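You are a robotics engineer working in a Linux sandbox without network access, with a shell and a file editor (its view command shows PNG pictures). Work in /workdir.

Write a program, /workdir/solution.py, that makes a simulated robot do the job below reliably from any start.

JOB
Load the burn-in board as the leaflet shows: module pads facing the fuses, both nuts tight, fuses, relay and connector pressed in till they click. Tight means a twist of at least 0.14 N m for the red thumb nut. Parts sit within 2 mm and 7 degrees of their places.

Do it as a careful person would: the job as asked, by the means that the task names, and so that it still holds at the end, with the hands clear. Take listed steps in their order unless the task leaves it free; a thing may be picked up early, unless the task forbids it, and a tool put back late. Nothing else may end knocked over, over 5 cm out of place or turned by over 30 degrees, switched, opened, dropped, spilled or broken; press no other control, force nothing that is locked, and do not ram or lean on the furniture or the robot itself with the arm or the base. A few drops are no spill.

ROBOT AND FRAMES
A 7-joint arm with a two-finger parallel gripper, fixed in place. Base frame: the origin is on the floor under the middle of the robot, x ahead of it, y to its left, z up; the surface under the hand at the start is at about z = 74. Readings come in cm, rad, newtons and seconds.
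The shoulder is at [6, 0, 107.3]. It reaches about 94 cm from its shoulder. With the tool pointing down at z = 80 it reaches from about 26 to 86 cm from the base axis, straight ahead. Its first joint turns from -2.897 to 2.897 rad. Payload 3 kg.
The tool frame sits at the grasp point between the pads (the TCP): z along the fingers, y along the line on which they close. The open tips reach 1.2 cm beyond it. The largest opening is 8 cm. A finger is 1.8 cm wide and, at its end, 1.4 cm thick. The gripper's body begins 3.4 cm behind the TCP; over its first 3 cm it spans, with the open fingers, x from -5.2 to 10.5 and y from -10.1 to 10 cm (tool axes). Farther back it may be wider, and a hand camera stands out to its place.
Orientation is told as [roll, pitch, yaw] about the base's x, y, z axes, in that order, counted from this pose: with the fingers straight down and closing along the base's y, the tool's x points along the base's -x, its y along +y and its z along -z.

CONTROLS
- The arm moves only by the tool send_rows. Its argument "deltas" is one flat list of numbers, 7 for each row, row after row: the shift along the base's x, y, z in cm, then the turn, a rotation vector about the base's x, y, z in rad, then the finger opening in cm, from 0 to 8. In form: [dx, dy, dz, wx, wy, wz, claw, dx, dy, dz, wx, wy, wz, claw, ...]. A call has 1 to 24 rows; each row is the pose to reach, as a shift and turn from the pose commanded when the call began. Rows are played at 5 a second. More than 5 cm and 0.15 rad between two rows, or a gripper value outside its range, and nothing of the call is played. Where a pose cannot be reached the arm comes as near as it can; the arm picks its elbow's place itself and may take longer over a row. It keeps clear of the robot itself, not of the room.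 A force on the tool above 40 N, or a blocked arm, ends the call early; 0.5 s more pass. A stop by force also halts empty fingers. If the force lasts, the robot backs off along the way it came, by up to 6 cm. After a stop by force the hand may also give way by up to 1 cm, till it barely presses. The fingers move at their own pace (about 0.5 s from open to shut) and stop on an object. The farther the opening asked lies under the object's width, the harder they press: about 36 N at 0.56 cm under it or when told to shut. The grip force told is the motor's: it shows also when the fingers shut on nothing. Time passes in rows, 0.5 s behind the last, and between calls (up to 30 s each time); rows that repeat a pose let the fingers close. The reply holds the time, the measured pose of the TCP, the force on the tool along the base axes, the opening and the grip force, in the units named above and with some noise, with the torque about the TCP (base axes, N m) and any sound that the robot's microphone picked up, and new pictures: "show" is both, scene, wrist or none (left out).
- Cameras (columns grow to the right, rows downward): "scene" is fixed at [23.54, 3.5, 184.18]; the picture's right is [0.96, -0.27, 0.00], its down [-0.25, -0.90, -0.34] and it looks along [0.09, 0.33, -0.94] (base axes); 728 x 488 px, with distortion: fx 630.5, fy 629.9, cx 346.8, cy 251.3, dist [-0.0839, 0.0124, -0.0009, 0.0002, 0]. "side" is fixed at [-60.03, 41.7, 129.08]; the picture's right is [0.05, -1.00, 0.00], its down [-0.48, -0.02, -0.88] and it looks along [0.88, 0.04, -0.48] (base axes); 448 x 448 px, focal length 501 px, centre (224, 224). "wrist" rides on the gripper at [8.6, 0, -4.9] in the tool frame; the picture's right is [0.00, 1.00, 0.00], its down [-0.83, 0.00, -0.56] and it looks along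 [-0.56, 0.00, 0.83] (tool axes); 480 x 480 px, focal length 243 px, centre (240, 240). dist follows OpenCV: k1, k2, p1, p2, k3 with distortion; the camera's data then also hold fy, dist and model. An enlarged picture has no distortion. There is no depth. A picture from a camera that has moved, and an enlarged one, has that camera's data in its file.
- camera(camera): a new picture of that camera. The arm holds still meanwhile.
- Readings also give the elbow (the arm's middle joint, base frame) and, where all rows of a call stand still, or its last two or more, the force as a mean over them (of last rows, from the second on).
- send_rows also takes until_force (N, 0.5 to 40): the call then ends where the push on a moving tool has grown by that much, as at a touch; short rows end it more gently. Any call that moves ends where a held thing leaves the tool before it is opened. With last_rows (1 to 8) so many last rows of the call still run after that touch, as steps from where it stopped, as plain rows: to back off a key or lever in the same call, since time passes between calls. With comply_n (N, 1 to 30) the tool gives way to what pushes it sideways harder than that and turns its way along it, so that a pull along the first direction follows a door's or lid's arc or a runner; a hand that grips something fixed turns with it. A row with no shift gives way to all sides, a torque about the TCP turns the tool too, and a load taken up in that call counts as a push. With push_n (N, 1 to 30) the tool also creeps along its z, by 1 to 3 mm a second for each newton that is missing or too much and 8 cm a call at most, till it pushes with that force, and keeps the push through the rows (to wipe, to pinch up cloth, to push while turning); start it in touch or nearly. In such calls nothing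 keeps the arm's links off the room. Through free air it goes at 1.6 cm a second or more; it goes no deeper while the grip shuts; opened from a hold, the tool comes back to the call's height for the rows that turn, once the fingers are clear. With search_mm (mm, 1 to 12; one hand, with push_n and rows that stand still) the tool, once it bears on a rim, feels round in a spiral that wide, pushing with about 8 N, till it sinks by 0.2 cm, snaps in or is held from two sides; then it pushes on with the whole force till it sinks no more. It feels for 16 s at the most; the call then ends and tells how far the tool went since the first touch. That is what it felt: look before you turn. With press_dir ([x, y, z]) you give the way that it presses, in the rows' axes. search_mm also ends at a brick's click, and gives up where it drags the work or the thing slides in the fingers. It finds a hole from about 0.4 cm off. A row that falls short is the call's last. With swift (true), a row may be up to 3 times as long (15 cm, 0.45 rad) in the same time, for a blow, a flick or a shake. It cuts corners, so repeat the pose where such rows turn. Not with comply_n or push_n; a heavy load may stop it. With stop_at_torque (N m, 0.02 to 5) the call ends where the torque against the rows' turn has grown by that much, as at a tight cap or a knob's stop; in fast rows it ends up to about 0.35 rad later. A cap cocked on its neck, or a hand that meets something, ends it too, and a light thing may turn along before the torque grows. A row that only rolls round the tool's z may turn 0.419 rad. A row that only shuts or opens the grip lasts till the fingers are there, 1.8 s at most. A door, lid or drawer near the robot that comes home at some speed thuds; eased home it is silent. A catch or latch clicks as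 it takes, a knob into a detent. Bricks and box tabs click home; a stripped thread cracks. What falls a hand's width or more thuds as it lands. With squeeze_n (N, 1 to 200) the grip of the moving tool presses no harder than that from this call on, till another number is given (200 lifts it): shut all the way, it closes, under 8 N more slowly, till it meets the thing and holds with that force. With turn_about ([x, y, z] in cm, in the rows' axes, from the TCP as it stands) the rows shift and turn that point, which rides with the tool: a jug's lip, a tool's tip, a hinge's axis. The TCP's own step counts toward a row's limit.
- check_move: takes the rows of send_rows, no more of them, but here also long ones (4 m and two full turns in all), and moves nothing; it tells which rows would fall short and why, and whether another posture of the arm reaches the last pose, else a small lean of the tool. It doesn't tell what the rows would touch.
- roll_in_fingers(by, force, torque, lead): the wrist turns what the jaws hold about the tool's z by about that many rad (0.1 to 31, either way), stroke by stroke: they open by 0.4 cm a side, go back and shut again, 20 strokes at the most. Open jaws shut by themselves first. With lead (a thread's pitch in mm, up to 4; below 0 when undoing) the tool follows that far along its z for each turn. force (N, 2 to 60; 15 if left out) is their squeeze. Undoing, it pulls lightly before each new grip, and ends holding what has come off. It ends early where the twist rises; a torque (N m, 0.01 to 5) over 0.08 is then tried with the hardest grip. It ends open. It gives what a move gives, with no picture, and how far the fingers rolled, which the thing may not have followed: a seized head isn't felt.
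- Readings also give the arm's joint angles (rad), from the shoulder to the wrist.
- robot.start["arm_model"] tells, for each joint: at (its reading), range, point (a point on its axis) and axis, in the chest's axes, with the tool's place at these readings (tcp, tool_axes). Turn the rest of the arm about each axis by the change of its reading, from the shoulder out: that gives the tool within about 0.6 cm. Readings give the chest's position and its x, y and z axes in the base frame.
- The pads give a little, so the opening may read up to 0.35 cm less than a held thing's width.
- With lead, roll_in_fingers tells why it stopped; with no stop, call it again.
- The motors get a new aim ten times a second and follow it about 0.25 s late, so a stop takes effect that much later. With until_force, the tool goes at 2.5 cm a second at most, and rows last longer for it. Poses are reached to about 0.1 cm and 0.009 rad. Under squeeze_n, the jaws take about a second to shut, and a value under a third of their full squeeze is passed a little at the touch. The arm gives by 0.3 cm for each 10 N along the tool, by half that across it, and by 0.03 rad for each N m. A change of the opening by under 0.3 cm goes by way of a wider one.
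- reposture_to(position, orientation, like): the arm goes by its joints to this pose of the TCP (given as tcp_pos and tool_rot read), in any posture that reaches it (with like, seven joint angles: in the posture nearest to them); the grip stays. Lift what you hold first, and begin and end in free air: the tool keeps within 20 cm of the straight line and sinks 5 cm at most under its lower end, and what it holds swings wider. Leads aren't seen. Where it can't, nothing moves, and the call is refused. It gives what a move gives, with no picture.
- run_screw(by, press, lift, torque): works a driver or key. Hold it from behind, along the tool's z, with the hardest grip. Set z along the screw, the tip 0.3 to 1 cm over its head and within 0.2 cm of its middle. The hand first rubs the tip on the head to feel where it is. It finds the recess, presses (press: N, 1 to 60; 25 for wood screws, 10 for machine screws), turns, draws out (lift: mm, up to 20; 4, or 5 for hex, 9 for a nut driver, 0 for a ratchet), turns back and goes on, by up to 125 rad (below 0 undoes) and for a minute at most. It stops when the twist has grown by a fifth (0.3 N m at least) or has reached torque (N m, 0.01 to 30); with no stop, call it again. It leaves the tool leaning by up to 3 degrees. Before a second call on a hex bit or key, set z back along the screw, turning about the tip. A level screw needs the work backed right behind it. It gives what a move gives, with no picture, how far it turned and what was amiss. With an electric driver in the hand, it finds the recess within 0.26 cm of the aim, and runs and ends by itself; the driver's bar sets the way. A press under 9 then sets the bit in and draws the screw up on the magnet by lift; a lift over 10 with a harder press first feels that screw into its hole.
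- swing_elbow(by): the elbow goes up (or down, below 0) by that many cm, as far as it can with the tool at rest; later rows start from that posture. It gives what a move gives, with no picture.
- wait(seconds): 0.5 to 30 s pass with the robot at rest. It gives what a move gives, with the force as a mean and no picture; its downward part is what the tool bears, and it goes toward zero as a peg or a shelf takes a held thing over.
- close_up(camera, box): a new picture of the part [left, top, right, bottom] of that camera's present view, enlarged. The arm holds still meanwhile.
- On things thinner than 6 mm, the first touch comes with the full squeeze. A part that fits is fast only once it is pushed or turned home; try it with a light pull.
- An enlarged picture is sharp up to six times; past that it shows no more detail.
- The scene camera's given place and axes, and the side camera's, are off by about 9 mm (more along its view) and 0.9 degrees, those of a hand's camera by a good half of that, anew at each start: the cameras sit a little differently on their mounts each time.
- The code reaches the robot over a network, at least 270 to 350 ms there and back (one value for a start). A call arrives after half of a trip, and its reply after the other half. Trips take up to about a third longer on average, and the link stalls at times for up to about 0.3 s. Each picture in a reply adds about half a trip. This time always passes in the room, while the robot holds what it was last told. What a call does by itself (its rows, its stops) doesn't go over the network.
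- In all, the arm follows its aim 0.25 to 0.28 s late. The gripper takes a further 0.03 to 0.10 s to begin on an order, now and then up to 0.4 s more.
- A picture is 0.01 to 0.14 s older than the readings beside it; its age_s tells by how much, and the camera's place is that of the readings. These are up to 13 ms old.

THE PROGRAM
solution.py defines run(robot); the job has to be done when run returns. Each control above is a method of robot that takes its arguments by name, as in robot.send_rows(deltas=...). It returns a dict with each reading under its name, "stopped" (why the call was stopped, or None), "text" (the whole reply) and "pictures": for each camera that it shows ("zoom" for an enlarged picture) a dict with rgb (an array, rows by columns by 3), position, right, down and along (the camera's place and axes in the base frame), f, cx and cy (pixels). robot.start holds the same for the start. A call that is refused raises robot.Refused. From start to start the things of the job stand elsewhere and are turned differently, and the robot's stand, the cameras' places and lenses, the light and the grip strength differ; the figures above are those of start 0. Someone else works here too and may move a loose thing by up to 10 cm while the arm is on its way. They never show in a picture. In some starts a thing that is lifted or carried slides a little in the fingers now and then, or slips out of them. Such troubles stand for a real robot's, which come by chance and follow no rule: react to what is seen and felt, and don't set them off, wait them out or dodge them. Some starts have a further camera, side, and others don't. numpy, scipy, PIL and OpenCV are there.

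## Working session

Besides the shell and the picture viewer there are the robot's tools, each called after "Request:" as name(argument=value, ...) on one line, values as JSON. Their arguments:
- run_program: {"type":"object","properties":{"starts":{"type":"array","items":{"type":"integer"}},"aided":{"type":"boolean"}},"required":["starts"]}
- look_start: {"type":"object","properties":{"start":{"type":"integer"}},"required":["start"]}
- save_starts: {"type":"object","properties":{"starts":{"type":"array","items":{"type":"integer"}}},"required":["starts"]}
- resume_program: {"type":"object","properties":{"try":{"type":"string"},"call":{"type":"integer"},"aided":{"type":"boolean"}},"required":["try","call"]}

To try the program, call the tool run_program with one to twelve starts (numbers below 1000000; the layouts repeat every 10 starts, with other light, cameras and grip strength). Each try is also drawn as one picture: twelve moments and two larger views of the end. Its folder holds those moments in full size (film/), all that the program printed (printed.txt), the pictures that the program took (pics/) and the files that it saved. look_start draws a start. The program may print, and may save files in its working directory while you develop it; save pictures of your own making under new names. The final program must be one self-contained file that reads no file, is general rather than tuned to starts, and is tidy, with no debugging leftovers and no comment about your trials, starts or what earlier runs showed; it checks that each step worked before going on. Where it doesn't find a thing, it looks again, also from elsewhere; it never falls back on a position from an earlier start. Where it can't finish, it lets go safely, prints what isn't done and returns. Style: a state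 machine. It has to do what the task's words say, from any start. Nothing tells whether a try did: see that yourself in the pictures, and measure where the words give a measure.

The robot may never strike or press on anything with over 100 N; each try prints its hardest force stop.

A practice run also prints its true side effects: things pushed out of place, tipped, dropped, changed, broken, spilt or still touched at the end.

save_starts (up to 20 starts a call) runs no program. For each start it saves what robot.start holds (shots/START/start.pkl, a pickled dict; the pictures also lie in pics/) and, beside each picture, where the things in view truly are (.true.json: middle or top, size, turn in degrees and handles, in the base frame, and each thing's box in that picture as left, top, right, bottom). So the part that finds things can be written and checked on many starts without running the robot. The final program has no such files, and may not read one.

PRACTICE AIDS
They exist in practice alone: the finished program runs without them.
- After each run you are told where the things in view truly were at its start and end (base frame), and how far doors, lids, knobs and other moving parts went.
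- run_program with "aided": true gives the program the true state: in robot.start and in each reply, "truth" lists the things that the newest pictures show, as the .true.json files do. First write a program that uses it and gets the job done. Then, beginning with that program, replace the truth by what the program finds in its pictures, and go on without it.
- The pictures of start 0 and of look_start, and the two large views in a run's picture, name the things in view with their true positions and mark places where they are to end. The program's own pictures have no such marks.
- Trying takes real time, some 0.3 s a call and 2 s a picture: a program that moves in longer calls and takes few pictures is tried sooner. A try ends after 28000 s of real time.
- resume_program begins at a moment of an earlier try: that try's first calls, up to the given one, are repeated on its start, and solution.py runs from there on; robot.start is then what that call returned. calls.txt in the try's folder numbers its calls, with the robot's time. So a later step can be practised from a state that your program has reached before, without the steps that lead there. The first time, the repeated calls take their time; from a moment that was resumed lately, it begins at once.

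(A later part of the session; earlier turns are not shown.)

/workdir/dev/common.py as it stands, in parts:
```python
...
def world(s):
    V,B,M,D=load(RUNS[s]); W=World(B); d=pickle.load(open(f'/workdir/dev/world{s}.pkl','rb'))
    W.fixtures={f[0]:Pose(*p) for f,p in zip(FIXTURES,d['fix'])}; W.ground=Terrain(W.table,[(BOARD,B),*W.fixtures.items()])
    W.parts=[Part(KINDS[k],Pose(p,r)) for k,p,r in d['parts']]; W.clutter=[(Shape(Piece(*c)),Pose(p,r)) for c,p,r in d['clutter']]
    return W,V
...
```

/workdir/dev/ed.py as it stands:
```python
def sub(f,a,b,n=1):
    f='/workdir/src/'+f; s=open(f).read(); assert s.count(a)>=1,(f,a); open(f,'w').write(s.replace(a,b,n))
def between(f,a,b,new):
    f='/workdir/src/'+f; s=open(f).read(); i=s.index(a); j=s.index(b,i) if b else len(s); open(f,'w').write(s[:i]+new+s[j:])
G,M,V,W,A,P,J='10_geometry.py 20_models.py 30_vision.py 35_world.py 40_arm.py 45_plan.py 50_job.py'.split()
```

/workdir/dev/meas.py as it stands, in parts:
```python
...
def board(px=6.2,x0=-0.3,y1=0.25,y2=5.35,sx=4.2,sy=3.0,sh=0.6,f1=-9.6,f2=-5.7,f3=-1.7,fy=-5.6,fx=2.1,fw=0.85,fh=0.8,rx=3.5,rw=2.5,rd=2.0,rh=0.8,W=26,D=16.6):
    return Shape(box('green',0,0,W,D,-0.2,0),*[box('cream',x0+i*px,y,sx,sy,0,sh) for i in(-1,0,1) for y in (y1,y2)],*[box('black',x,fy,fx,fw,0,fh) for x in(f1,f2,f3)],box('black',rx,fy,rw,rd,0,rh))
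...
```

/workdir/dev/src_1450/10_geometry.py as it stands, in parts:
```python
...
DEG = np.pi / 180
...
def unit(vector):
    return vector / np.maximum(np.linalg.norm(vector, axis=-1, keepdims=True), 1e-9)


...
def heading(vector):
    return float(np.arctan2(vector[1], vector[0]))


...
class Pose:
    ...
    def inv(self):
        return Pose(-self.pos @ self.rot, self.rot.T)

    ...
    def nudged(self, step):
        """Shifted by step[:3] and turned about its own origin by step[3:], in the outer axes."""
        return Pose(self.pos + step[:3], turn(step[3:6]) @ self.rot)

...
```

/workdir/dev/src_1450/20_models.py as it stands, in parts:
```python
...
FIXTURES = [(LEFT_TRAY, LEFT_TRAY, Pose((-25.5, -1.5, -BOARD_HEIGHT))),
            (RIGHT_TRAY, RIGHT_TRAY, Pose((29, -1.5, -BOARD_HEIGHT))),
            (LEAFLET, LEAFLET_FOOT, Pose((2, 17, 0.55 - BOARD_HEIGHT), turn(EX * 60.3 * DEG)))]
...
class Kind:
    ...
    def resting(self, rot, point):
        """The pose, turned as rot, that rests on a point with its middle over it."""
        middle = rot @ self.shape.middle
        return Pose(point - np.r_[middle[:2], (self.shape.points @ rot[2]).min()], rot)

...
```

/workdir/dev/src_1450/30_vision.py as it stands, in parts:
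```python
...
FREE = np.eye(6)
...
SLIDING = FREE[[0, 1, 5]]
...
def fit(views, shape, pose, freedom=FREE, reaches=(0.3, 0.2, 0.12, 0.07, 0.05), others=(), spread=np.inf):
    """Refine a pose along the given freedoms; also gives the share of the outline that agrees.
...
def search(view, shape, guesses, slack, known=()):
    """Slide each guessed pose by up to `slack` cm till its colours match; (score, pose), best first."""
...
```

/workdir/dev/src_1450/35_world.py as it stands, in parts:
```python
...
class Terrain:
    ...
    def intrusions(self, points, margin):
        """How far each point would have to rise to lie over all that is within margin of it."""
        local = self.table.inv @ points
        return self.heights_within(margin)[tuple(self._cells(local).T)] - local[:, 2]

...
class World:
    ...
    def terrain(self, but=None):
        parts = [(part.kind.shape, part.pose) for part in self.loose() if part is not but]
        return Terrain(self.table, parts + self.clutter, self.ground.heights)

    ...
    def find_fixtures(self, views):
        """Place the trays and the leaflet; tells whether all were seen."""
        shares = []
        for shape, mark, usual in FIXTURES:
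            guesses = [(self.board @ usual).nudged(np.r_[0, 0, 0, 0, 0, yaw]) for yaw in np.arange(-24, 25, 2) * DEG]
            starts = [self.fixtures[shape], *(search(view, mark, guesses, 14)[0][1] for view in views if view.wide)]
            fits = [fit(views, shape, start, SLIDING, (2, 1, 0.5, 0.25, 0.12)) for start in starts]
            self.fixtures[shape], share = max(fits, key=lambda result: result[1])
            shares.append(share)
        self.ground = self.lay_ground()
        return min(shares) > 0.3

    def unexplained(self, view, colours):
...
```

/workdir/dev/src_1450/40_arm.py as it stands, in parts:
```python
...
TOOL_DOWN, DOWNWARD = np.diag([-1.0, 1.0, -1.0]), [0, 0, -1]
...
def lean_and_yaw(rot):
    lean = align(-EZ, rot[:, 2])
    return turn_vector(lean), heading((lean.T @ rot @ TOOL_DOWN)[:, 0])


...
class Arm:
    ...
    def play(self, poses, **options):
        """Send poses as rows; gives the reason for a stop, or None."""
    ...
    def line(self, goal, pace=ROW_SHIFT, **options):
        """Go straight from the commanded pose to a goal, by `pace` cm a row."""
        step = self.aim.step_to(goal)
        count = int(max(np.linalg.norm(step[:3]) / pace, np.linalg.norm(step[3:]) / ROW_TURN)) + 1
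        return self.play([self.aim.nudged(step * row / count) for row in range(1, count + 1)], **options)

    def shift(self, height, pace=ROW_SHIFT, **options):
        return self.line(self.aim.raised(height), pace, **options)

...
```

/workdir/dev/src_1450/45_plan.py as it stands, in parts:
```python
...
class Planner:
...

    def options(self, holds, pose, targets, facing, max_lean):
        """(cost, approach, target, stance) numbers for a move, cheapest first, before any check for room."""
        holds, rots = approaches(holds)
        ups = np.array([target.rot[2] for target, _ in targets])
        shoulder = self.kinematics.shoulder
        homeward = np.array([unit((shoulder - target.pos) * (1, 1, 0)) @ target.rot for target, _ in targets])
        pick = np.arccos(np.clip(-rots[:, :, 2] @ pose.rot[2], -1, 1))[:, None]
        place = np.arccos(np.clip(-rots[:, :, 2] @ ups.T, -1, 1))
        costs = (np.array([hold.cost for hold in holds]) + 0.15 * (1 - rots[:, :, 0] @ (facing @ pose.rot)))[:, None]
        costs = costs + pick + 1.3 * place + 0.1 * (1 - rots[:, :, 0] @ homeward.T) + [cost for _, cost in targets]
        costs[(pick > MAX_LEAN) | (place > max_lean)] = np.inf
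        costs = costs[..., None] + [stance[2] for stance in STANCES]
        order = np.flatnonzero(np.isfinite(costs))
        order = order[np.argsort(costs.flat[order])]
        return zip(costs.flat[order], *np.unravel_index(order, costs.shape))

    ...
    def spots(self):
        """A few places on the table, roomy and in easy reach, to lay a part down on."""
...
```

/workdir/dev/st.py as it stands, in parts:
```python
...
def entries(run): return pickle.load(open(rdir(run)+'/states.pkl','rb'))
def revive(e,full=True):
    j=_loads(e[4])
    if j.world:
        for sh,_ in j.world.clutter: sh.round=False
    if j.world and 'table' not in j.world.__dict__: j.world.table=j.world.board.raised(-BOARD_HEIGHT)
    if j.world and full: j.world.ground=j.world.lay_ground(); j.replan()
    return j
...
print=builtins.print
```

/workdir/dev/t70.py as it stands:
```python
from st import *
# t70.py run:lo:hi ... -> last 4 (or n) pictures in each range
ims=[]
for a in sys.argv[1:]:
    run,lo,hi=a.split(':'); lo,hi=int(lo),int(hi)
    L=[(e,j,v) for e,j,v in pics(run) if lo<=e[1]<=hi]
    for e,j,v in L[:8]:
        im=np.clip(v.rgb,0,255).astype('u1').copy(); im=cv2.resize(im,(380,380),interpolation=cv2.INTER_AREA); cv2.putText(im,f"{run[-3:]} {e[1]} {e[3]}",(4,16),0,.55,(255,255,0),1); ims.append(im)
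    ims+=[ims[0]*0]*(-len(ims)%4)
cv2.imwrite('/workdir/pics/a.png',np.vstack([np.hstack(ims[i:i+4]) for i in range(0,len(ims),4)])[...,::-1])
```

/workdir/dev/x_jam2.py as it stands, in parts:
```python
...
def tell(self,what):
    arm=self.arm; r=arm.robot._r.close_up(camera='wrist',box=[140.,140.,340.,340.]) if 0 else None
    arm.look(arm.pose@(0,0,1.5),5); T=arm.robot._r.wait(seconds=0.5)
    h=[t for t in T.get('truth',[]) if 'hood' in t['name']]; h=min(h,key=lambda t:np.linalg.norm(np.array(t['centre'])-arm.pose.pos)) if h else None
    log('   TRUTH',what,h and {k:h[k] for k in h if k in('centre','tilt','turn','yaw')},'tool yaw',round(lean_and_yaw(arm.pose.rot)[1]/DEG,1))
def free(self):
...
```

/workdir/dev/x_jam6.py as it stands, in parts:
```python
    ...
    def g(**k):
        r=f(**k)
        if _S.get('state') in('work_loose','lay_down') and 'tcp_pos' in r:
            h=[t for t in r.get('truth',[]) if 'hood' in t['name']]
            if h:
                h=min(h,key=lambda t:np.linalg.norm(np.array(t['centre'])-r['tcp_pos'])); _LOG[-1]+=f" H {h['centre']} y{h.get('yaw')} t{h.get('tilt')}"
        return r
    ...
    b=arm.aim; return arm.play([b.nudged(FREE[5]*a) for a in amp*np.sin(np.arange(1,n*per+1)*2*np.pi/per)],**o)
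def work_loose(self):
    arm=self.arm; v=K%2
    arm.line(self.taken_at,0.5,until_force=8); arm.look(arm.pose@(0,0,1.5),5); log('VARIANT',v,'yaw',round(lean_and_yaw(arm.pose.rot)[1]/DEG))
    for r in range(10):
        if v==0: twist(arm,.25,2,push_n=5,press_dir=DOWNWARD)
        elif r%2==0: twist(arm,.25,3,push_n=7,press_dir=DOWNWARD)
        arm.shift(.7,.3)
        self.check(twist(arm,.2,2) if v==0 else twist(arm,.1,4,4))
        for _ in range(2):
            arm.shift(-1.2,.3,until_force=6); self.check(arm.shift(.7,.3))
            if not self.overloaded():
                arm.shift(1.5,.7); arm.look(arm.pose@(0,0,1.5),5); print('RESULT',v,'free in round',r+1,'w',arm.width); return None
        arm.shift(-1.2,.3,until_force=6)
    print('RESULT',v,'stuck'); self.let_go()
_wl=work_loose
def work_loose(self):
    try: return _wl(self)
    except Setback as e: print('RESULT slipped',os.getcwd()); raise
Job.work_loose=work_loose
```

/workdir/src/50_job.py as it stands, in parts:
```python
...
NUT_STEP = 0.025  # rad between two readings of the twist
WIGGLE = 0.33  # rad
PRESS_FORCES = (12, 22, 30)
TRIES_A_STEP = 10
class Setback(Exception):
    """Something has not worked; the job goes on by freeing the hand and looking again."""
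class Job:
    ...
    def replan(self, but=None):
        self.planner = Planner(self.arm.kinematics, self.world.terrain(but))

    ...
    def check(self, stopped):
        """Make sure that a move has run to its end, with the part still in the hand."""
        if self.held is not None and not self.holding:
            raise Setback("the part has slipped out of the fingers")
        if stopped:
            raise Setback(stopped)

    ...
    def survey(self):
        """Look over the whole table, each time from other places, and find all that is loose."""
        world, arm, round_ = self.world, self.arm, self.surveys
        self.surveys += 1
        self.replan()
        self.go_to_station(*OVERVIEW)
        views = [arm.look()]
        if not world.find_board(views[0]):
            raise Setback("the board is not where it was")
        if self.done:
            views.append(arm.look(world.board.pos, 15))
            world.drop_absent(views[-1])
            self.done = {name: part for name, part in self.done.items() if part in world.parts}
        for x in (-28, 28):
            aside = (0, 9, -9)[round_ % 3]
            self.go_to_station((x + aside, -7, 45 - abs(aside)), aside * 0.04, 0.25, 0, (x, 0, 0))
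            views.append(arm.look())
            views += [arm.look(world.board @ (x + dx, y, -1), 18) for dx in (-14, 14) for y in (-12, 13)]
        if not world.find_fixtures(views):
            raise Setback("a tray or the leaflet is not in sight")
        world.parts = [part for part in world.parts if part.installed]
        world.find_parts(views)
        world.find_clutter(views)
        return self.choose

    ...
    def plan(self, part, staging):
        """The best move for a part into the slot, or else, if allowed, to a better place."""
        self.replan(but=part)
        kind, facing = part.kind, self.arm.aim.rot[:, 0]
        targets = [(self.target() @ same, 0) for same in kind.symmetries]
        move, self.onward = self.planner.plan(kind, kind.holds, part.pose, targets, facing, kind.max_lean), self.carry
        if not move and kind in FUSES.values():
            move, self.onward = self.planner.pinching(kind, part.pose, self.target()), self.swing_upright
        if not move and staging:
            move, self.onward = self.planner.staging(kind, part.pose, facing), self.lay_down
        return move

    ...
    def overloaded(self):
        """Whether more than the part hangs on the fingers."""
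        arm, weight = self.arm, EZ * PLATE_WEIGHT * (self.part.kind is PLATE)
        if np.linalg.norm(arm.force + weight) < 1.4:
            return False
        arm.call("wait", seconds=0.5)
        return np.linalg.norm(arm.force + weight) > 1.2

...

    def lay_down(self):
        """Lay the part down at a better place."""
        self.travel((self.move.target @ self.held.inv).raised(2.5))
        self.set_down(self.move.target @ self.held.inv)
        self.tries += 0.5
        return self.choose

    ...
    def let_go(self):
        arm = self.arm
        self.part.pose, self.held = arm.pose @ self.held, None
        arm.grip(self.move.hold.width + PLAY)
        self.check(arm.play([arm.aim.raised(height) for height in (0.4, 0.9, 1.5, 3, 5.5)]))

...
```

Request:
run_program(starts=[268,278,288,298,308,318,328,338,348,358], aided=true)

```text
start 268: the program ran to its end; ended at 90 s after 57 calls; force stops 0; side effects: none; picture: runs/042_start268/film.png
truly, at the start (base frame, cm): camera module middle [30.8, 72.3, 75.3], turned -130.0 degrees; lens hood middle [26.5, 61.2, 75.5], turned -153.0 degrees; camera module middle [13.8, 44.6, 75.8], turned -177.0 degrees; lens hood middle [30.1, 21.2, 74.9], turned -5.0 degrees; camera module middle [54.1, 38.1, 75.3], turned -46.0 degrees; lens hood middle [14.0, 33.2, 74.9], turned 34.0 degrees; camera module middle [8.2, 64.4, 75.3], turned 50.0 degrees; lens hood middle [14.9, 37.7, 74.9], turned 149.0 degrees; camera module middle [20.3, 71.1, 75.3], turned 28.0 degrees; lens hood middle [17.8, 35.9, 74.9], turned 65.0 degrees; camera module middle [21.7, 30.1, 75.3], turned -109.0 degrees; lens hood middle [7.2, 43.7, 74.9], turned -38.0 degrees; hold-down plate middle [71.5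, 21.5, 76.0], turned 56.0 degrees; red thumb nut middle [54.4, 19.8, 75.2], turned -13.0 degrees; red thumb nut middle [43.5, 6.5, 74.7], turned -33.0 degrees; purple blade fuse middle [33.6, 17.2, 74.3], turned 73.0 degrees
truly, at the end (base frame, cm): camera module middle [30.8, 72.3, 75.3], turned -130.0 degrees; lens hood middle [26.0, 61.2, 75.5], turned -153.0 degrees; camera module middle [15.2, 46.1, 75.8], turned -170.0 degrees; lens hood middle [30.1, 21.2, 74.9], turned -5.0 degrees; camera module middle [54.1, 38.1, 75.3], turned -46.0 degrees; lens hood middle [14.0, 33.2, 74.9], turned 34.0 degrees; camera module middle [8.2, 64.4, 75.3], turned 50.0 degrees; lens hood middle [14.9, 37.7, 74.9], turned 149.0 degrees; camera module middle [20.3, 71.1, 75.3], turned 28.0 degrees; lens hood middle [17.8, 35.9, 74.9], turned 65.0 degrees; camera module middle [21.7, 30.1, 75.3], turned -109.0 degrees; lens hood middle [7.2, 43.7, 74.9], turned -38.0 degrees; hold-down plate middle [71.5, 21.5, 76.0], turned 56.0 degrees; red thumb nut middle [54.4, 19.8, 75.2], turned -13.0 degrees; red thumb nut middle [43.5, 6.5, 74.7], turned -33.0 degrees; purple blade fuse middle [33.6, 17.2, 74.3], turned 73.0 degrees
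RESULT 0 free in round 1 w 0.0
real 90 sim 89.1 calls 57 pics 25 done 0

start 278: the program ran to its end; ended at 78 s after 48 calls; force stops 0; side effects: bi tray a is still touched; bi hood0 is still touched; picture: runs/042_start278/film.png
truly, at the start (base frame, cm): camera module middle [30.8, 72.3, 75.3], turned -130.0 degrees; lens hood middle [26.5, 61.2, 75.5], turned -153.0 degrees; camera module middle [13.8, 44.6, 75.8], turned -177.0 degrees; lens hood middle [30.1, 21.2, 74.9], turned -5.0 degrees; camera module middle [54.1, 38.1, 75.3], turned -46.0 degrees; lens hood middle [14.0, 33.2, 74.9], turned 34.0 degrees; camera module middle [8.2, 64.4, 75.3], turned 50.0 degrees; lens hood middle [14.9, 37.7, 74.9], turned 149.0 degrees; camera module middle [20.3, 71.1, 75.3], turned 28.0 degrees; lens hood middle [17.8, 35.9, 74.9], turned 65.0 degrees; camera module middle [21.7, 30.1, 75.3], turned -109.0 degrees; lens hood middle [7.2, 43.7, 74.9], turned -38.0 degrees; hold-down plate middle [71.5, 21.5, 76.0], turned 56.0 degrees; red thumb nut middle [54.4, 19.8, 75.2], turned -13.0 degrees; red thumb nut middle [43.5, 6.5, 74.7], turned -33.0 degrees; purple blade fuse middle [33.6, 17.2, 74.3], turned 73.0 degrees
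truly, at the end (base frame, cm): camera module middle [30.8, 72.3, 75.3], turned -130.0 degrees; lens hood middle [26.6, 61.2, 75.5], turned -153.0 degrees; camera module middle [13.9, 44.7, 75.8], turned -176.0 degrees; lens hood middle [30.1, 21.2, 74.9], turned -5.0 degrees; camera module middle [54.1, 38.1, 75.3], turned -46.0 degrees; lens hood middle [14.0, 33.2, 74.9], turned 34.0 degrees; camera module middle [8.2, 64.4, 75.3], turned 50.0 degrees; lens hood middle [14.9, 37.7, 74.9], turned 149.0 degrees; camera module middle [20.3, 71.1, 75.3], turned 28.0 degrees; lens hood middle [17.8, 35.9, 74.9], turned 65.0 degrees; camera module middle [21.7, 30.1, 75.3], turned -109.0 degrees; lens hood middle [7.2, 43.7, 74.9], turned -38.0 degrees; hold-down plate middle [71.5, 21.5, 76.0], turned 56.0 degrees; red thumb nut middle [54.4, 19.8, 75.2], turned -13.0 degrees; red thumb nut middle [43.5, 6.5, 74.7], turned -33.0 degrees; purple blade fuse middle [33.6, 17.2, 74.3], turned 73.0 degrees
hood 1: row 1 steps farther than a row can; nothing moved
real 75 sim 77.2 calls 47 pics 24 done 0

start 288: the program ran to its end; ended at 117 s after 70 calls; force stops 0; side effects: none; picture: runs/042_start288/film.png
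truly, at the start (base frame, cm): camera module middle [30.8, 72.3, 75.3], turned -130.0 degrees; lens hood middle [26.5, 61.2, 75.5], turned -153.0 degrees; camera module middle [13.8, 44.6, 75.8], turned -177.0 degrees; lens hood middle [30.1, 21.2, 74.9], turned -5.0 degrees; camera module middle [54.1, 38.1, 75.3], turned -46.0 degrees; lens hood middle [14.0, 33.2, 74.9], turned 34.0 degrees; camera module middle [8.2, 64.4, 75.3], turned 50.0 degrees; lens hood middle [14.9, 37.7, 74.9], turned 149.0 degrees; camera module middle [20.3, 71.1, 75.3], turned 28.0 degrees; lens hood middle [17.8, 35.9, 74.9], turned 65.0 degrees; camera module middle [21.7, 30.1, 75.3], turned -109.0 degrees; lens hood middle [7.2, 43.7, 74.9], turned -38.0 degrees; hold-down plate middle [71.5, 21.5, 76.0], turned 56.0 degrees; red thumb nut middle [54.4, 19.8, 75.2], turned -13.0 degrees; red thumb nut middle [43.5, 6.5, 74.7], turned -33.0 degrees; purple blade fuse middle [33.6, 17.2, 74.3], turned 73.0 degrees
truly, at the end (base frame, cm): camera module middle [30.8, 72.3, 75.3], turned -130.0 degrees; lens hood middle [27.7, 62.4, 75.5], turned -158.0 degrees; camera module middle [19.1, 49.2, 75.8], turned -178.0 degrees; lens hood middle [30.1, 21.2, 74.9], turned -5.0 degrees; camera module middle [54.1, 38.1, 75.3], turned -46.0 degrees; lens hood middle [14.0, 33.2, 74.9], turned 34.0 degrees; camera module middle [8.2, 64.4, 75.3], turned 50.0 degrees; lens hood middle [14.9, 37.7, 74.9], turned 149.0 degrees; camera module middle [20.3, 71.1, 75.3], turned 28.0 degrees; lens hood middle [17.8, 35.9, 74.9], turned 65.0 degrees; camera module middle [21.7, 30.1, 75.3], turned -109.0 degrees; lens hood middle [7.2, 43.7, 74.9], turned -38.0 degrees; hold-down plate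 middle [71.5, 21.5, 76.0], turned 56.0 degrees; red thumb nut middle [54.4, 19.8, 75.2], turned -13.0 degrees; red thumb nut middle [43.5, 6.5, 74.7], turned -33.0 degrees; purple blade fuse middle [33.6, 17.2, 74.3], turned 73.0 degrees
RESULT slipped /workdir/runs/042_start288
hood 1: the part has slipped out of the fingers
real 104 sim 116.7 calls 70 pics 24 done 0

start 298: the program ran to its end; ended at 77 s after 48 calls; force stops 0; side effects: bi tray a is still touched; bi hood0 is still touched; picture: runs/042_start298/film.png
truly, at the start (base frame, cm): camera module middle [30.8, 72.3, 75.3], turned -130.0 degrees; lens hood middle [26.5, 61.2, 75.5], turned -153.0 degrees; camera module middle [13.8, 44.6, 75.8], turned -177.0 degrees; lens hood middle [30.1, 21.2, 74.9], turned -5.0 degrees; camera module middle [54.1, 38.1, 75.3], turned -46.0 degrees; lens hood middle [14.0, 33.2, 74.9], turned 34.0 degrees; camera module middle [8.2, 64.4, 75.3], turned 50.0 degrees; lens hood middle [14.9, 37.7, 74.9], turned 149.0 degrees; camera module middle [20.3, 71.1, 75.3], turned 28.0 degrees; lens hood middle [17.8, 35.9, 74.9], turned 65.0 degrees; camera module middle [21.7, 30.1, 75.3], turned -109.0 degrees; lens hood middle [7.2, 43.7, 74.9], turned -38.0 degrees; hold-down plate middle [71.5, 21.6, 76.0], turned 56.0 degrees; red thumb nut middle [54.4, 19.8, 75.2], turned -13.0 degrees; red thumb nut middle [43.5, 6.5, 74.7], turned -33.0 degrees; purple blade fuse middle [33.6, 17.2, 74.3], turned 73.0 degrees
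truly, at the end (base frame, cm): camera module middle [30.8, 72.3, 75.3], turned -130.0 degrees; lens hood middle [26.8, 61.4, 75.5], turned -153.0 degrees; camera module middle [14.0, 44.8, 75.8], turned -176.0 degrees; lens hood middle [30.1, 21.2, 74.9], turned -5.0 degrees; camera module middle [54.1, 38.1, 75.3], turned -46.0 degrees; lens hood middle [14.0, 33.2, 74.9], turned 34.0 degrees; camera module middle [8.2, 64.4, 75.3], turned 50.0 degrees; lens hood middle [14.9, 37.7, 74.9], turned 149.0 degrees; camera module middle [20.3, 71.1, 75.3], turned 28.0 degrees; lens hood middle [17.8, 35.9, 74.9], turned 65.0 degrees; camera module middle [21.7, 30.1, 75.3], turned -109.0 degrees; lens hood middle [7.2, 43.7, 74.9], turned -38.0 degrees; hold-down plate middle [71.5, 21.6, 76.0], turned 56.0 degrees; red thumb nut middle [54.4, 19.8, 75.2], turned -13.0 degrees; red thumb nut middle [43.5, 6.5, 74.7], turned -33.0 degrees; purple blade fuse middle [33.6, 17.2, 74.3], turned 73.0 degrees
hood 1: row 1 steps farther than a row can; nothing moved
real 74 sim 76.9 calls 47 pics 24 done 0

start 308: the program ran to its end; ended at 107 s after 64 calls; force stops 0; side effects: bi hood0 is still touched; picture: runs/042_start308/film.png
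truly, at the start (base frame, cm): camera module middle [30.8, 72.3, 75.3], turned -130.0 degrees; lens hood middle [26.5, 61.2, 75.5], turned -153.0 degrees; camera module middle [13.8, 44.6, 75.8], turned -177.0 degrees; lens hood middle [30.1, 21.2, 74.9], turned -5.0 degrees; camera module middle [54.1, 38.1, 75.3], turned -46.0 degrees; lens hood middle [14.0, 33.2, 74.9], turned 34.0 degrees; camera module middle [8.2, 64.4, 75.3], turned 50.0 degrees; lens hood middle [14.9, 37.7, 74.9], turned 149.0 degrees; camera module middle [20.3, 71.1, 75.3], turned 28.0 degrees; lens hood middle [17.8, 35.9, 74.9], turned 65.0 degrees; camera module middle [21.7, 30.1, 75.3], turned -109.0 degrees; lens hood middle [7.2, 43.7, 74.9], turned -38.0 degrees; hold-down plate middle [71.5, 21.5, 76.0], turned 56.0 degrees; red thumb nut middle [54.4, 19.8, 75.2], turned -13.0 degrees; red thumb nut middle [43.5, 6.5, 74.7], turned -33.0 degrees; purple blade fuse middle [33.6, 17.2, 74.3], turned 73.0 degrees
truly, at the end (base frame, cm): camera module middle [30.8, 72.3, 75.3], turned -130.0 degrees; lens hood middle [26.7, 61.0, 77.9], turned -151.0 degrees; camera module middle [13.9, 44.5, 75.8], turned -177.0 degrees; lens hood middle [30.1, 21.2, 74.9], turned -5.0 degrees; camera module middle [54.1, 38.1, 75.3], turned -46.0 degrees; lens hood middle [14.0, 33.2, 74.9], turned 34.0 degrees; camera module middle [8.2, 64.4, 75.3], turned 50.0 degrees; lens hood middle [14.9, 37.7, 74.9], turned 149.0 degrees; camera module middle [20.3, 71.1, 75.3], turned 28.0 degrees; lens hood middle [17.8, 35.9, 74.9], turned 65.0 degrees; camera module middle [21.7, 30.1, 75.3], turned -109.0 degrees; lens hood middle [7.2, 43.7, 74.9], turned -38.0 degrees; hold-down plate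 middle [71.5, 21.5, 76.0], turned 56.0 degrees; red thumb nut middle [54.4, 19.8, 75.2], turned -13.0 degrees; red thumb nut middle [43.5, 6.5, 74.7], turned -33.0 degrees; purple blade fuse middle [33.6, 17.2, 74.3], turned 73.0 degrees
RESULT 0 free in round 2 w 1.4
real 99 sim 106.4 calls 64 pics 25 done 0

start 318: the program ran to its end; ended at 74 s after 49 calls; force stops 0; side effects: bi hood0 is still touched; picture: runs/042_start318/film.png
truly, at the start (base frame, cm): camera module middle [30.8, 72.3, 75.3], turned -130.0 degrees; lens hood middle [26.5, 61.2, 75.5], turned -153.0 degrees; camera module middle [13.8, 44.6, 75.8], turned -177.0 degrees; lens hood middle [30.1, 21.2, 74.9], turned -5.0 degrees; camera module middle [54.1, 38.1, 75.3], turned -46.0 degrees; lens hood middle [14.0, 33.2, 74.9], turned 34.0 degrees; camera module middle [8.2, 64.4, 75.3], turned 50.0 degrees; lens hood middle [14.9, 37.7, 74.9], turned 149.0 degrees; camera module middle [20.3, 71.1, 75.3], turned 28.0 degrees; lens hood middle [17.8, 35.9, 74.9], turned 65.0 degrees; camera module middle [21.7, 30.1, 75.3], turned -109.0 degrees; lens hood middle [7.2, 43.7, 74.9], turned -38.0 degrees; hold-down plate middle [71.5, 21.5, 76.0], turned 56.0 degrees; red thumb nut middle [54.4, 19.8, 75.2], turned -13.0 degrees; red thumb nut middle [43.5, 6.5, 74.7], turned -33.0 degrees; purple blade fuse middle [33.6, 17.2, 74.3], turned 73.0 degrees
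truly, at the end (base frame, cm): camera module middle [30.8, 72.3, 75.3], turned -130.0 degrees; lens hood middle [26.5, 61.2, 75.5], turned -153.0 degrees; camera module middle [13.7, 44.5, 75.8], turned -177.0 degrees; lens hood middle [30.1, 21.2, 74.9], turned -5.0 degrees; camera module middle [54.1, 38.1, 75.3], turned -46.0 degrees; lens hood middle [14.0, 33.2, 74.9], turned 34.0 degrees; camera module middle [8.2, 64.4, 75.3], turned 50.0 degrees; lens hood middle [14.9, 37.7, 74.9], turned 149.0 degrees; camera module middle [20.3, 71.1, 75.3], turned 28.0 degrees; lens hood middle [17.8, 35.9, 74.9], turned 65.0 degrees; camera module middle [21.7, 30.1, 75.3], turned -109.0 degrees; lens hood middle [7.2, 43.7, 74.9], turned -38.0 degrees; hold-down plate middle [71.5, 21.5, 76.0], turned 56.0 degrees; red thumb nut middle [54.4, 19.8, 75.2], turned -13.0 degrees; red thumb nut middle [43.5, 6.5, 74.7], turned -33.0 degrees; purple blade fuse middle [33.6, 17.2, 74.3], turned 73.0 degrees
hood 1: row 1 steps farther than a row can; nothing moved
real 72 sim 73.1 calls 48 pics 24 done 0

start 328: the program ran to its end; ended at 83 s after 56 calls; force stops 0; side effects: bi hood0 is still touched; picture: runs/042_start328/film.png
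truly, at the start (base frame, cm): camera module middle [30.8, 72.3, 75.3], turned -130.0 degrees; lens hood middle [26.5, 61.2, 75.5], turned -153.0 degrees; camera module middle [13.8, 44.6, 75.8], turned -177.0 degrees; lens hood middle [30.1, 21.2, 74.9], turned -5.0 degrees; camera module middle [54.1, 38.1, 75.3], turned -46.0 degrees; lens hood middle [14.0, 33.2, 74.9], turned 34.0 degrees; camera module middle [8.2, 64.4, 75.3], turned 50.0 degrees; lens hood middle [14.9, 37.7, 74.9], turned 149.0 degrees; camera module middle [20.3, 71.1, 75.3], turned 28.0 degrees; lens hood middle [17.8, 35.9, 74.9], turned 65.0 degrees; camera module middle [21.7, 30.1, 75.3], turned -109.0 degrees; lens hood middle [7.2, 43.7, 74.9], turned -38.0 degrees; hold-down plate middle [71.5, 21.5, 76.0], turned 56.0 degrees; red thumb nut middle [54.4, 19.8, 75.2], turned -13.0 degrees; red thumb nut middle [43.5, 6.5, 74.7], turned -33.0 degrees; purple blade fuse middle [33.6, 17.2, 74.3], turned 73.0 degrees
truly, at the end (base frame, cm): camera module middle [30.8, 72.3, 75.3], turned -130.0 degrees; lens hood middle [26.7, 61.1, 77.9], turned -150.0 degrees; camera module middle [13.7, 44.4, 75.8], turned -177.0 degrees; lens hood middle [30.1, 21.2, 74.9], turned -5.0 degrees; camera module middle [54.1, 38.1, 75.3], turned -46.0 degrees; lens hood middle [14.0, 33.2, 74.9], turned 34.0 degrees; camera module middle [8.2, 64.4, 75.3], turned 50.0 degrees; lens hood middle [14.9, 37.7, 74.9], turned 149.0 degrees; camera module middle [20.3, 71.1, 75.3], turned 28.0 degrees; lens hood middle [17.8, 35.9, 74.9], turned 65.0 degrees; camera module middle [21.7, 30.1, 75.3], turned -109.0 degrees; lens hood middle [7.2, 43.7, 74.9], turned -38.0 degrees; hold-down plate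 middle [71.5, 21.5, 76.0], turned 56.0 degrees; red thumb nut middle [54.4, 19.8, 75.2], turned -13.0 degrees; red thumb nut middle [43.5, 6.5, 74.7], turned -33.0 degrees; purple blade fuse middle [33.6, 17.2, 74.3], turned 73.0 degrees
RESULT 0 free in round 1 w 1.39
real 76 sim 82.4 calls 56 pics 25 done 0

start 338: the program ran to its end; ended at 104 s after 65 calls; force stops 0; side effects: bi hood0 is still touched; picture: runs/042_start338/film.png
truly, at the start (base frame, cm): camera module middle [30.8, 72.3, 75.3], turned -130.0 degrees; lens hood middle [26.5, 61.2, 75.5], turned -153.0 degrees; camera module middle [13.8, 44.6, 75.8], turned -177.0 degrees; lens hood middle [30.1, 21.2, 74.9], turned -5.0 degrees; camera module middle [54.1, 38.1, 75.3], turned -46.0 degrees; lens hood middle [14.0, 33.2, 74.9], turned 34.0 degrees; camera module middle [8.2, 64.4, 75.3], turned 50.0 degrees; lens hood middle [14.9, 37.7, 74.9], turned 149.0 degrees; camera module middle [20.3, 71.1, 75.3], turned 28.0 degrees; lens hood middle [17.8, 35.9, 74.9], turned 65.0 degrees; camera module middle [21.7, 30.1, 75.3], turned -109.0 degrees; lens hood middle [7.2, 43.7, 74.9], turned -38.0 degrees; hold-down plate middle [71.5, 21.5, 76.0], turned 56.0 degrees; red thumb nut middle [54.4, 19.8, 75.2], turned -13.0 degrees; red thumb nut middle [43.5, 6.5, 74.7], turned -33.0 degrees; purple blade fuse middle [33.6, 17.2, 74.3], turned 73.0 degrees
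truly, at the end (base frame, cm): camera module middle [30.8, 72.3, 75.3], turned -130.0 degrees; lens hood middle [26.6, 61.1, 77.9], turned -150.0 degrees; camera module middle [13.8, 44.1, 75.8], turned -177.0 degrees; lens hood middle [30.1, 21.2, 74.9], turned -5.0 degrees; camera module middle [54.1, 38.1, 75.3], turned -46.0 degrees; lens hood middle [14.0, 33.2, 74.9], turned 34.0 degrees; camera module middle [8.2, 64.4, 75.3], turned 50.0 degrees; lens hood middle [14.9, 37.7, 74.9], turned 149.0 degrees; camera module middle [20.3, 71.1, 75.3], turned 28.0 degrees; lens hood middle [17.8, 35.5, 74.9], turned 69.0 degrees; camera module middle [21.7, 30.1, 75.3], turned -109.0 degrees; lens hood middle [7.2, 43.7, 74.9], turned -38.0 degrees; hold-down plate middle [71.5, 21.5, 76.0], turned 56.0 degrees; red thumb nut middle [54.4, 19.8, 75.2], turned -13.0 degrees; red thumb nut middle [43.5, 6.5, 74.7], turned -33.0 degrees; purple blade fuse middle [33.6, 17.2, 74.3], turned 73.0 degrees
RESULT 1 free in round 2 w 1.37
real 104 sim 103.5 calls 65 pics 25 done 0

start 348: the program ran to its end; ended at 85 s after 57 calls; force stops 0; side effects: bi hood0 is still touched; picture: runs/042_start348/film.png
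truly, at the start (base frame, cm): camera module middle [30.8, 72.3, 75.3], turned -130.0 degrees; lens hood middle [26.5, 61.2, 75.5], turned -153.0 degrees; camera module middle [13.8, 44.6, 75.8], turned -177.0 degrees; lens hood middle [30.1, 21.2, 74.9], turned -5.0 degrees; camera module middle [54.1, 38.1, 75.3], turned -46.0 degrees; lens hood middle [14.0, 33.2, 74.9], turned 34.0 degrees; camera module middle [8.2, 64.4, 75.3], turned 50.0 degrees; lens hood middle [14.9, 37.7, 74.9], turned 149.0 degrees; camera module middle [20.3, 71.1, 75.3], turned 28.0 degrees; lens hood middle [17.8, 35.9, 74.9], turned 65.0 degrees; camera module middle [21.7, 30.1, 75.3], turned -109.0 degrees; lens hood middle [7.2, 43.7, 74.9], turned -38.0 degrees; hold-down plate middle [71.5, 21.5, 76.0], turned 56.0 degrees; red thumb nut middle [54.4, 19.8, 75.2], turned -13.0 degrees; red thumb nut middle [43.5, 6.5, 74.7], turned -33.0 degrees; purple blade fuse middle [33.6, 17.2, 74.3], turned 73.0 degrees
truly, at the end (base frame, cm): camera module middle [30.8, 72.3, 75.3], turned -130.0 degrees; lens hood middle [26.6, 61.1, 77.7], turned -150.0 degrees; camera module middle [14.0, 44.0, 75.8], turned -178.0 degrees; lens hood middle [30.1, 21.2, 74.9], turned -5.0 degrees; camera module middle [54.1, 38.1, 75.3], turned -46.0 degrees; lens hood middle [14.0, 33.2, 74.9], turned 34.0 degrees; camera module middle [8.2, 64.4, 75.3], turned 50.0 degrees; lens hood middle [14.9, 37.7, 74.9], turned 149.0 degrees; camera module middle [20.3, 71.1, 75.3], turned 28.0 degrees; lens hood middle [17.8, 35.8, 74.9], turned 68.0 degrees; camera module middle [21.7, 30.1, 75.3], turned -109.0 degrees; lens hood middle [7.2, 43.7, 74.9], turned -38.0 degrees; hold-down plate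 middle [71.5, 21.5, 76.0], turned 56.0 degrees; red thumb nut middle [54.4, 19.8, 75.2], turned -13.0 degrees; red thumb nut middle [43.5, 6.5, 74.7], turned -33.0 degrees; purple blade fuse middle [33.6, 17.2, 74.3], turned 73.0 degrees
RESULT 0 free in round 1 w 1.37
real 79 sim 84.4 calls 57 pics 25 done 0

start 358: the program ran to its end; ended at 89 s after 57 calls; force stops 0; side effects: bi hood0 is still touched; picture: runs/042_start358/film.png
truly, at the start (base frame, cm): camera module middle [30.8, 72.3, 75.3], turned -130.0 degrees; lens hood middle [26.5, 61.2, 75.5], turned -153.0 degrees; camera module middle [13.8, 44.6, 75.8], turned -177.0 degrees; lens hood middle [30.1, 21.2, 74.9], turned -5.0 degrees; camera module middle [54.1, 38.1, 75.3], turned -46.0 degrees; lens hood middle [14.0, 33.2, 74.9], turned 34.0 degrees; camera module middle [8.2, 64.4, 75.3], turned 50.0 degrees; lens hood middle [14.9, 37.7, 74.9], turned 149.0 degrees; camera module middle [20.3, 71.1, 75.3], turned 28.0 degrees; lens hood middle [17.8, 35.9, 74.9], turned 65.0 degrees; camera module middle [21.7, 30.1, 75.3], turned -109.0 degrees; lens hood middle [7.2, 43.7, 74.9], turned -38.0 degrees; hold-down plate middle [71.5, 21.6, 76.0], turned 56.0 degrees; red thumb nut middle [54.4, 19.8, 75.2], turned -13.0 degrees; red thumb nut middle [43.5, 6.5, 74.7], turned -33.0 degrees; purple blade fuse middle [33.6, 17.2, 74.3], turned 73.0 degrees
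truly, at the end (base frame, cm): camera module middle [30.8, 72.3, 75.3], turned -130.0 degrees; lens hood middle [26.6, 61.2, 77.8], turned -150.0 degrees; camera module middle [13.8, 44.1, 75.8], turned -176.0 degrees; lens hood middle [30.1, 21.2, 74.9], turned -5.0 degrees; camera module middle [54.1, 38.1, 75.3], turned -46.0 degrees; lens hood middle [14.0, 33.2, 74.9], turned 34.0 degrees; camera module middle [8.2, 64.4, 75.3], turned 50.0 degrees; lens hood middle [14.9, 37.7, 74.9], turned 149.0 degrees; camera module middle [20.3, 71.1, 75.3], turned 28.0 degrees; lens hood middle [17.8, 35.7, 74.9], turned 66.0 degrees; camera module middle [21.7, 30.1, 75.3], turned -109.0 degrees; lens hood middle [7.2, 43.7, 74.9], turned -38.0 degrees; hold-down plate middle [71.5, 21.6, 76.0], turned 56.0 degrees; red thumb nut middle [54.4, 19.8, 75.2], turned -13.0 degrees; red thumb nut middle [43.5, 6.5, 74.7], turned -33.0 degrees; purple blade fuse middle [33.6, 17.2, 74.3], turned 73.0 degrees
RESULT 1 free in round 1 w 1.35
real 91 sim 88.2 calls 57 pics 25 done 0
```

```bash
cd /workdir; cat > /tmp/e1.py <<'EOF'
from ed import *
between(J,'    def work_loose(self):','    def lay_down(self):','''    def work_loose(self):
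        """Free a part that has caught on its tray by twisting it to and fro, and lay it in the open."""
        arm, part = self.arm, self.part
        twists = np.outer(np.sin(np.arange(1, 17) * np.pi / 4), FREE[5]) * (WIGGLE if part.kind.round else WIGGLE / 8)
        arm.line(self.taken_at, 0.5, until_force=8)
        for _ in range(3):
            arm.play([arm.aim.nudged(twist) for twist in twists], push_n=5, press_dir=DOWNWARD)
            self.check(arm.shift(0.7, 0.3))
            self.check(arm.play([arm.aim.nudged(twist) for twist in twists]))
            for _ in range(2):
                arm.shift(-1.2, 0.3, until_force=6)
                self.check(arm.shift(0.7, 0.3))
                if not self.overloaded():
                    self.check(arm.shift(2.0, 0.7))
                    self.move = self.move._replace(target=part.kind.resting(part.pose.rot, self.planner.spots()[0]))
                    return self.lay_down
            arm.shift(-1.2, 0.3, until_force=6)
        self.let_go()
        raise Setback("the part is caught on something")

''')
sub(J,'WIGGLE = 0.33  # rad\n','WIGGLE = 0.2  # rad\n')
sub(J,'''        kind, facing = part.kind, self.arm.aim.rot[:, 0]
''','''        kind, facing = part.kind, self.planner.along_ridge(part.kind, part.pose, self.arm.aim.rot[:, 0])
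''')
sub(P,'''    def options(self, holds''','''    def along_ridge(self, kind, pose, facing):
        """A direction for the tool's x: as given, or so that the fingers close across a ridge that a round part is on."""
        points = pose @ kind.points
        sunk = points[self.terrain.intrusions(points, 0.1) > 0.1] * (1, 1, 0)
        chord = max((a - b for a, b in product(sunk, sunk)), key=np.linalg.norm, default=np.zeros(3))
        return unit(chord) * np.copysign(1, chord @ facing) if kind.round and np.linalg.norm(chord) > 1.3 else facing

    def options(self, holds''')
sub(W,'''        shares = []
        for shape, mark, usual in FIXTURES:
            guesses = [(self.board @ usual).nudged(np.r_[0, 0, 0, 0, 0, yaw]) for yaw in np.arange(-24, 25, 2) * DEG]
            starts = [self.fixtures[shape], *(search(view, mark, guesses, 14)[0][1] for view in views if view.wide)]
            fits = [fit(views, shape, start, SLIDING, (2, 1, 0.5, 0.25, 0.12)) for start in starts]
            self.fixtures[shape], share = max(fits, key=lambda result: result[1])
            shares.append(share)
''','''        shares = []
        for shape, mark, _ in FIXTURES:
            guesses = [self.fixtures[shape].nudged(np.r_[0, 0, 0, 0, 0, yaw]) for yaw in np.arange(-36, 37, 2) * DEG]
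            starts = [self.fixtures[shape], *(search(view, mark, guesses, 14)[0][1] for view in views if view.wide)]
            fits = [fit(views, shape, start, SLIDING, (2, 1, 0.5, 0.25, 0.12)) for start in starts]
            pose, share = max(fits, key=lambda result: result[1])
            if share > 0.3:
                self.fixtures[shape] = pose
            shares.append(share)
''')
sub(J,'''        if not world.find_fixtures(views):''','''        if not world.find_fixtures(views) and round_ < 2 and not self.done:''')
EOF
cd dev; PYTHONPATH=. python3 /tmp/e1.py; cat > t71.py <<'EOF'
from st import *
import time
for run in('042_start268','042_start328','041_start148','039_start108','039_start104'):
    for e in entries(run):
        if e[0]=='state' and e[3]=='pick':
            j=revive(e); p=j.part
            if not p.kind.round: continue
            j.replan(but=p); f=np.array([1.,0,0]); t=time.time(); r=j.planner.along_ridge(p.kind,p.pose,f)
            if r is not f:
                m=j.plan(p,True); g=p.pose@m.grasp
                print(run,e[1],p.kind.name,(j.world.board.inv@p.middle).round(1),'ridge',round(heading(j.world.board.rot.T@r)/DEG),'tool yaw',round(lean_and_yaw(g.rot)[1]/DEG),'z',(j.world.board.inv@g.pos).round(2),round(time.time()-t,2))
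EOF
python3 t71.py; python3 t70.py 039_start100:420:445 039_start101:700:726 039_start103:636:660 039_start106:285:304; grep -n "@42[0-9]\|@41[0-9]" ../runs/039_start100/log.txt | head -20
```

```text
624:== leave_nut @413 running nut 1 down w765
626:== choose @414 running nut 1 down w766
627:== inspect @414 nut 2 w766
634:== pick @418 nut 2 w770
641:== carry @424 nut 2 w777
647:== recover @425 nut 2 w779
649:== look_at_slot @426 nut 2 w781
652:== look_nearby @428 nut 2 w783Traceback (most recent call last):
  File "/workdir/dev/t71.py", line 10, in <module>
    m=j.plan(p,True); g=p.pose@m.grasp
  File "/workdir/src/50_job.py", line 198, in plan
    targets = [(self.target() @ same, 0) for same in kind.symmetries]
                ~~~~~~~~~~~^^
  File "/workdir/src/50_job.py", line 190, in target
    module = self.done[self.slot.name.replace("hood", "module")]
             ~~~~~~~~~^^^^^^^^^^^^^^^^^^^^^^^^^^^^^^^^^^^^^^^^^^
KeyError: 'module 1'
```

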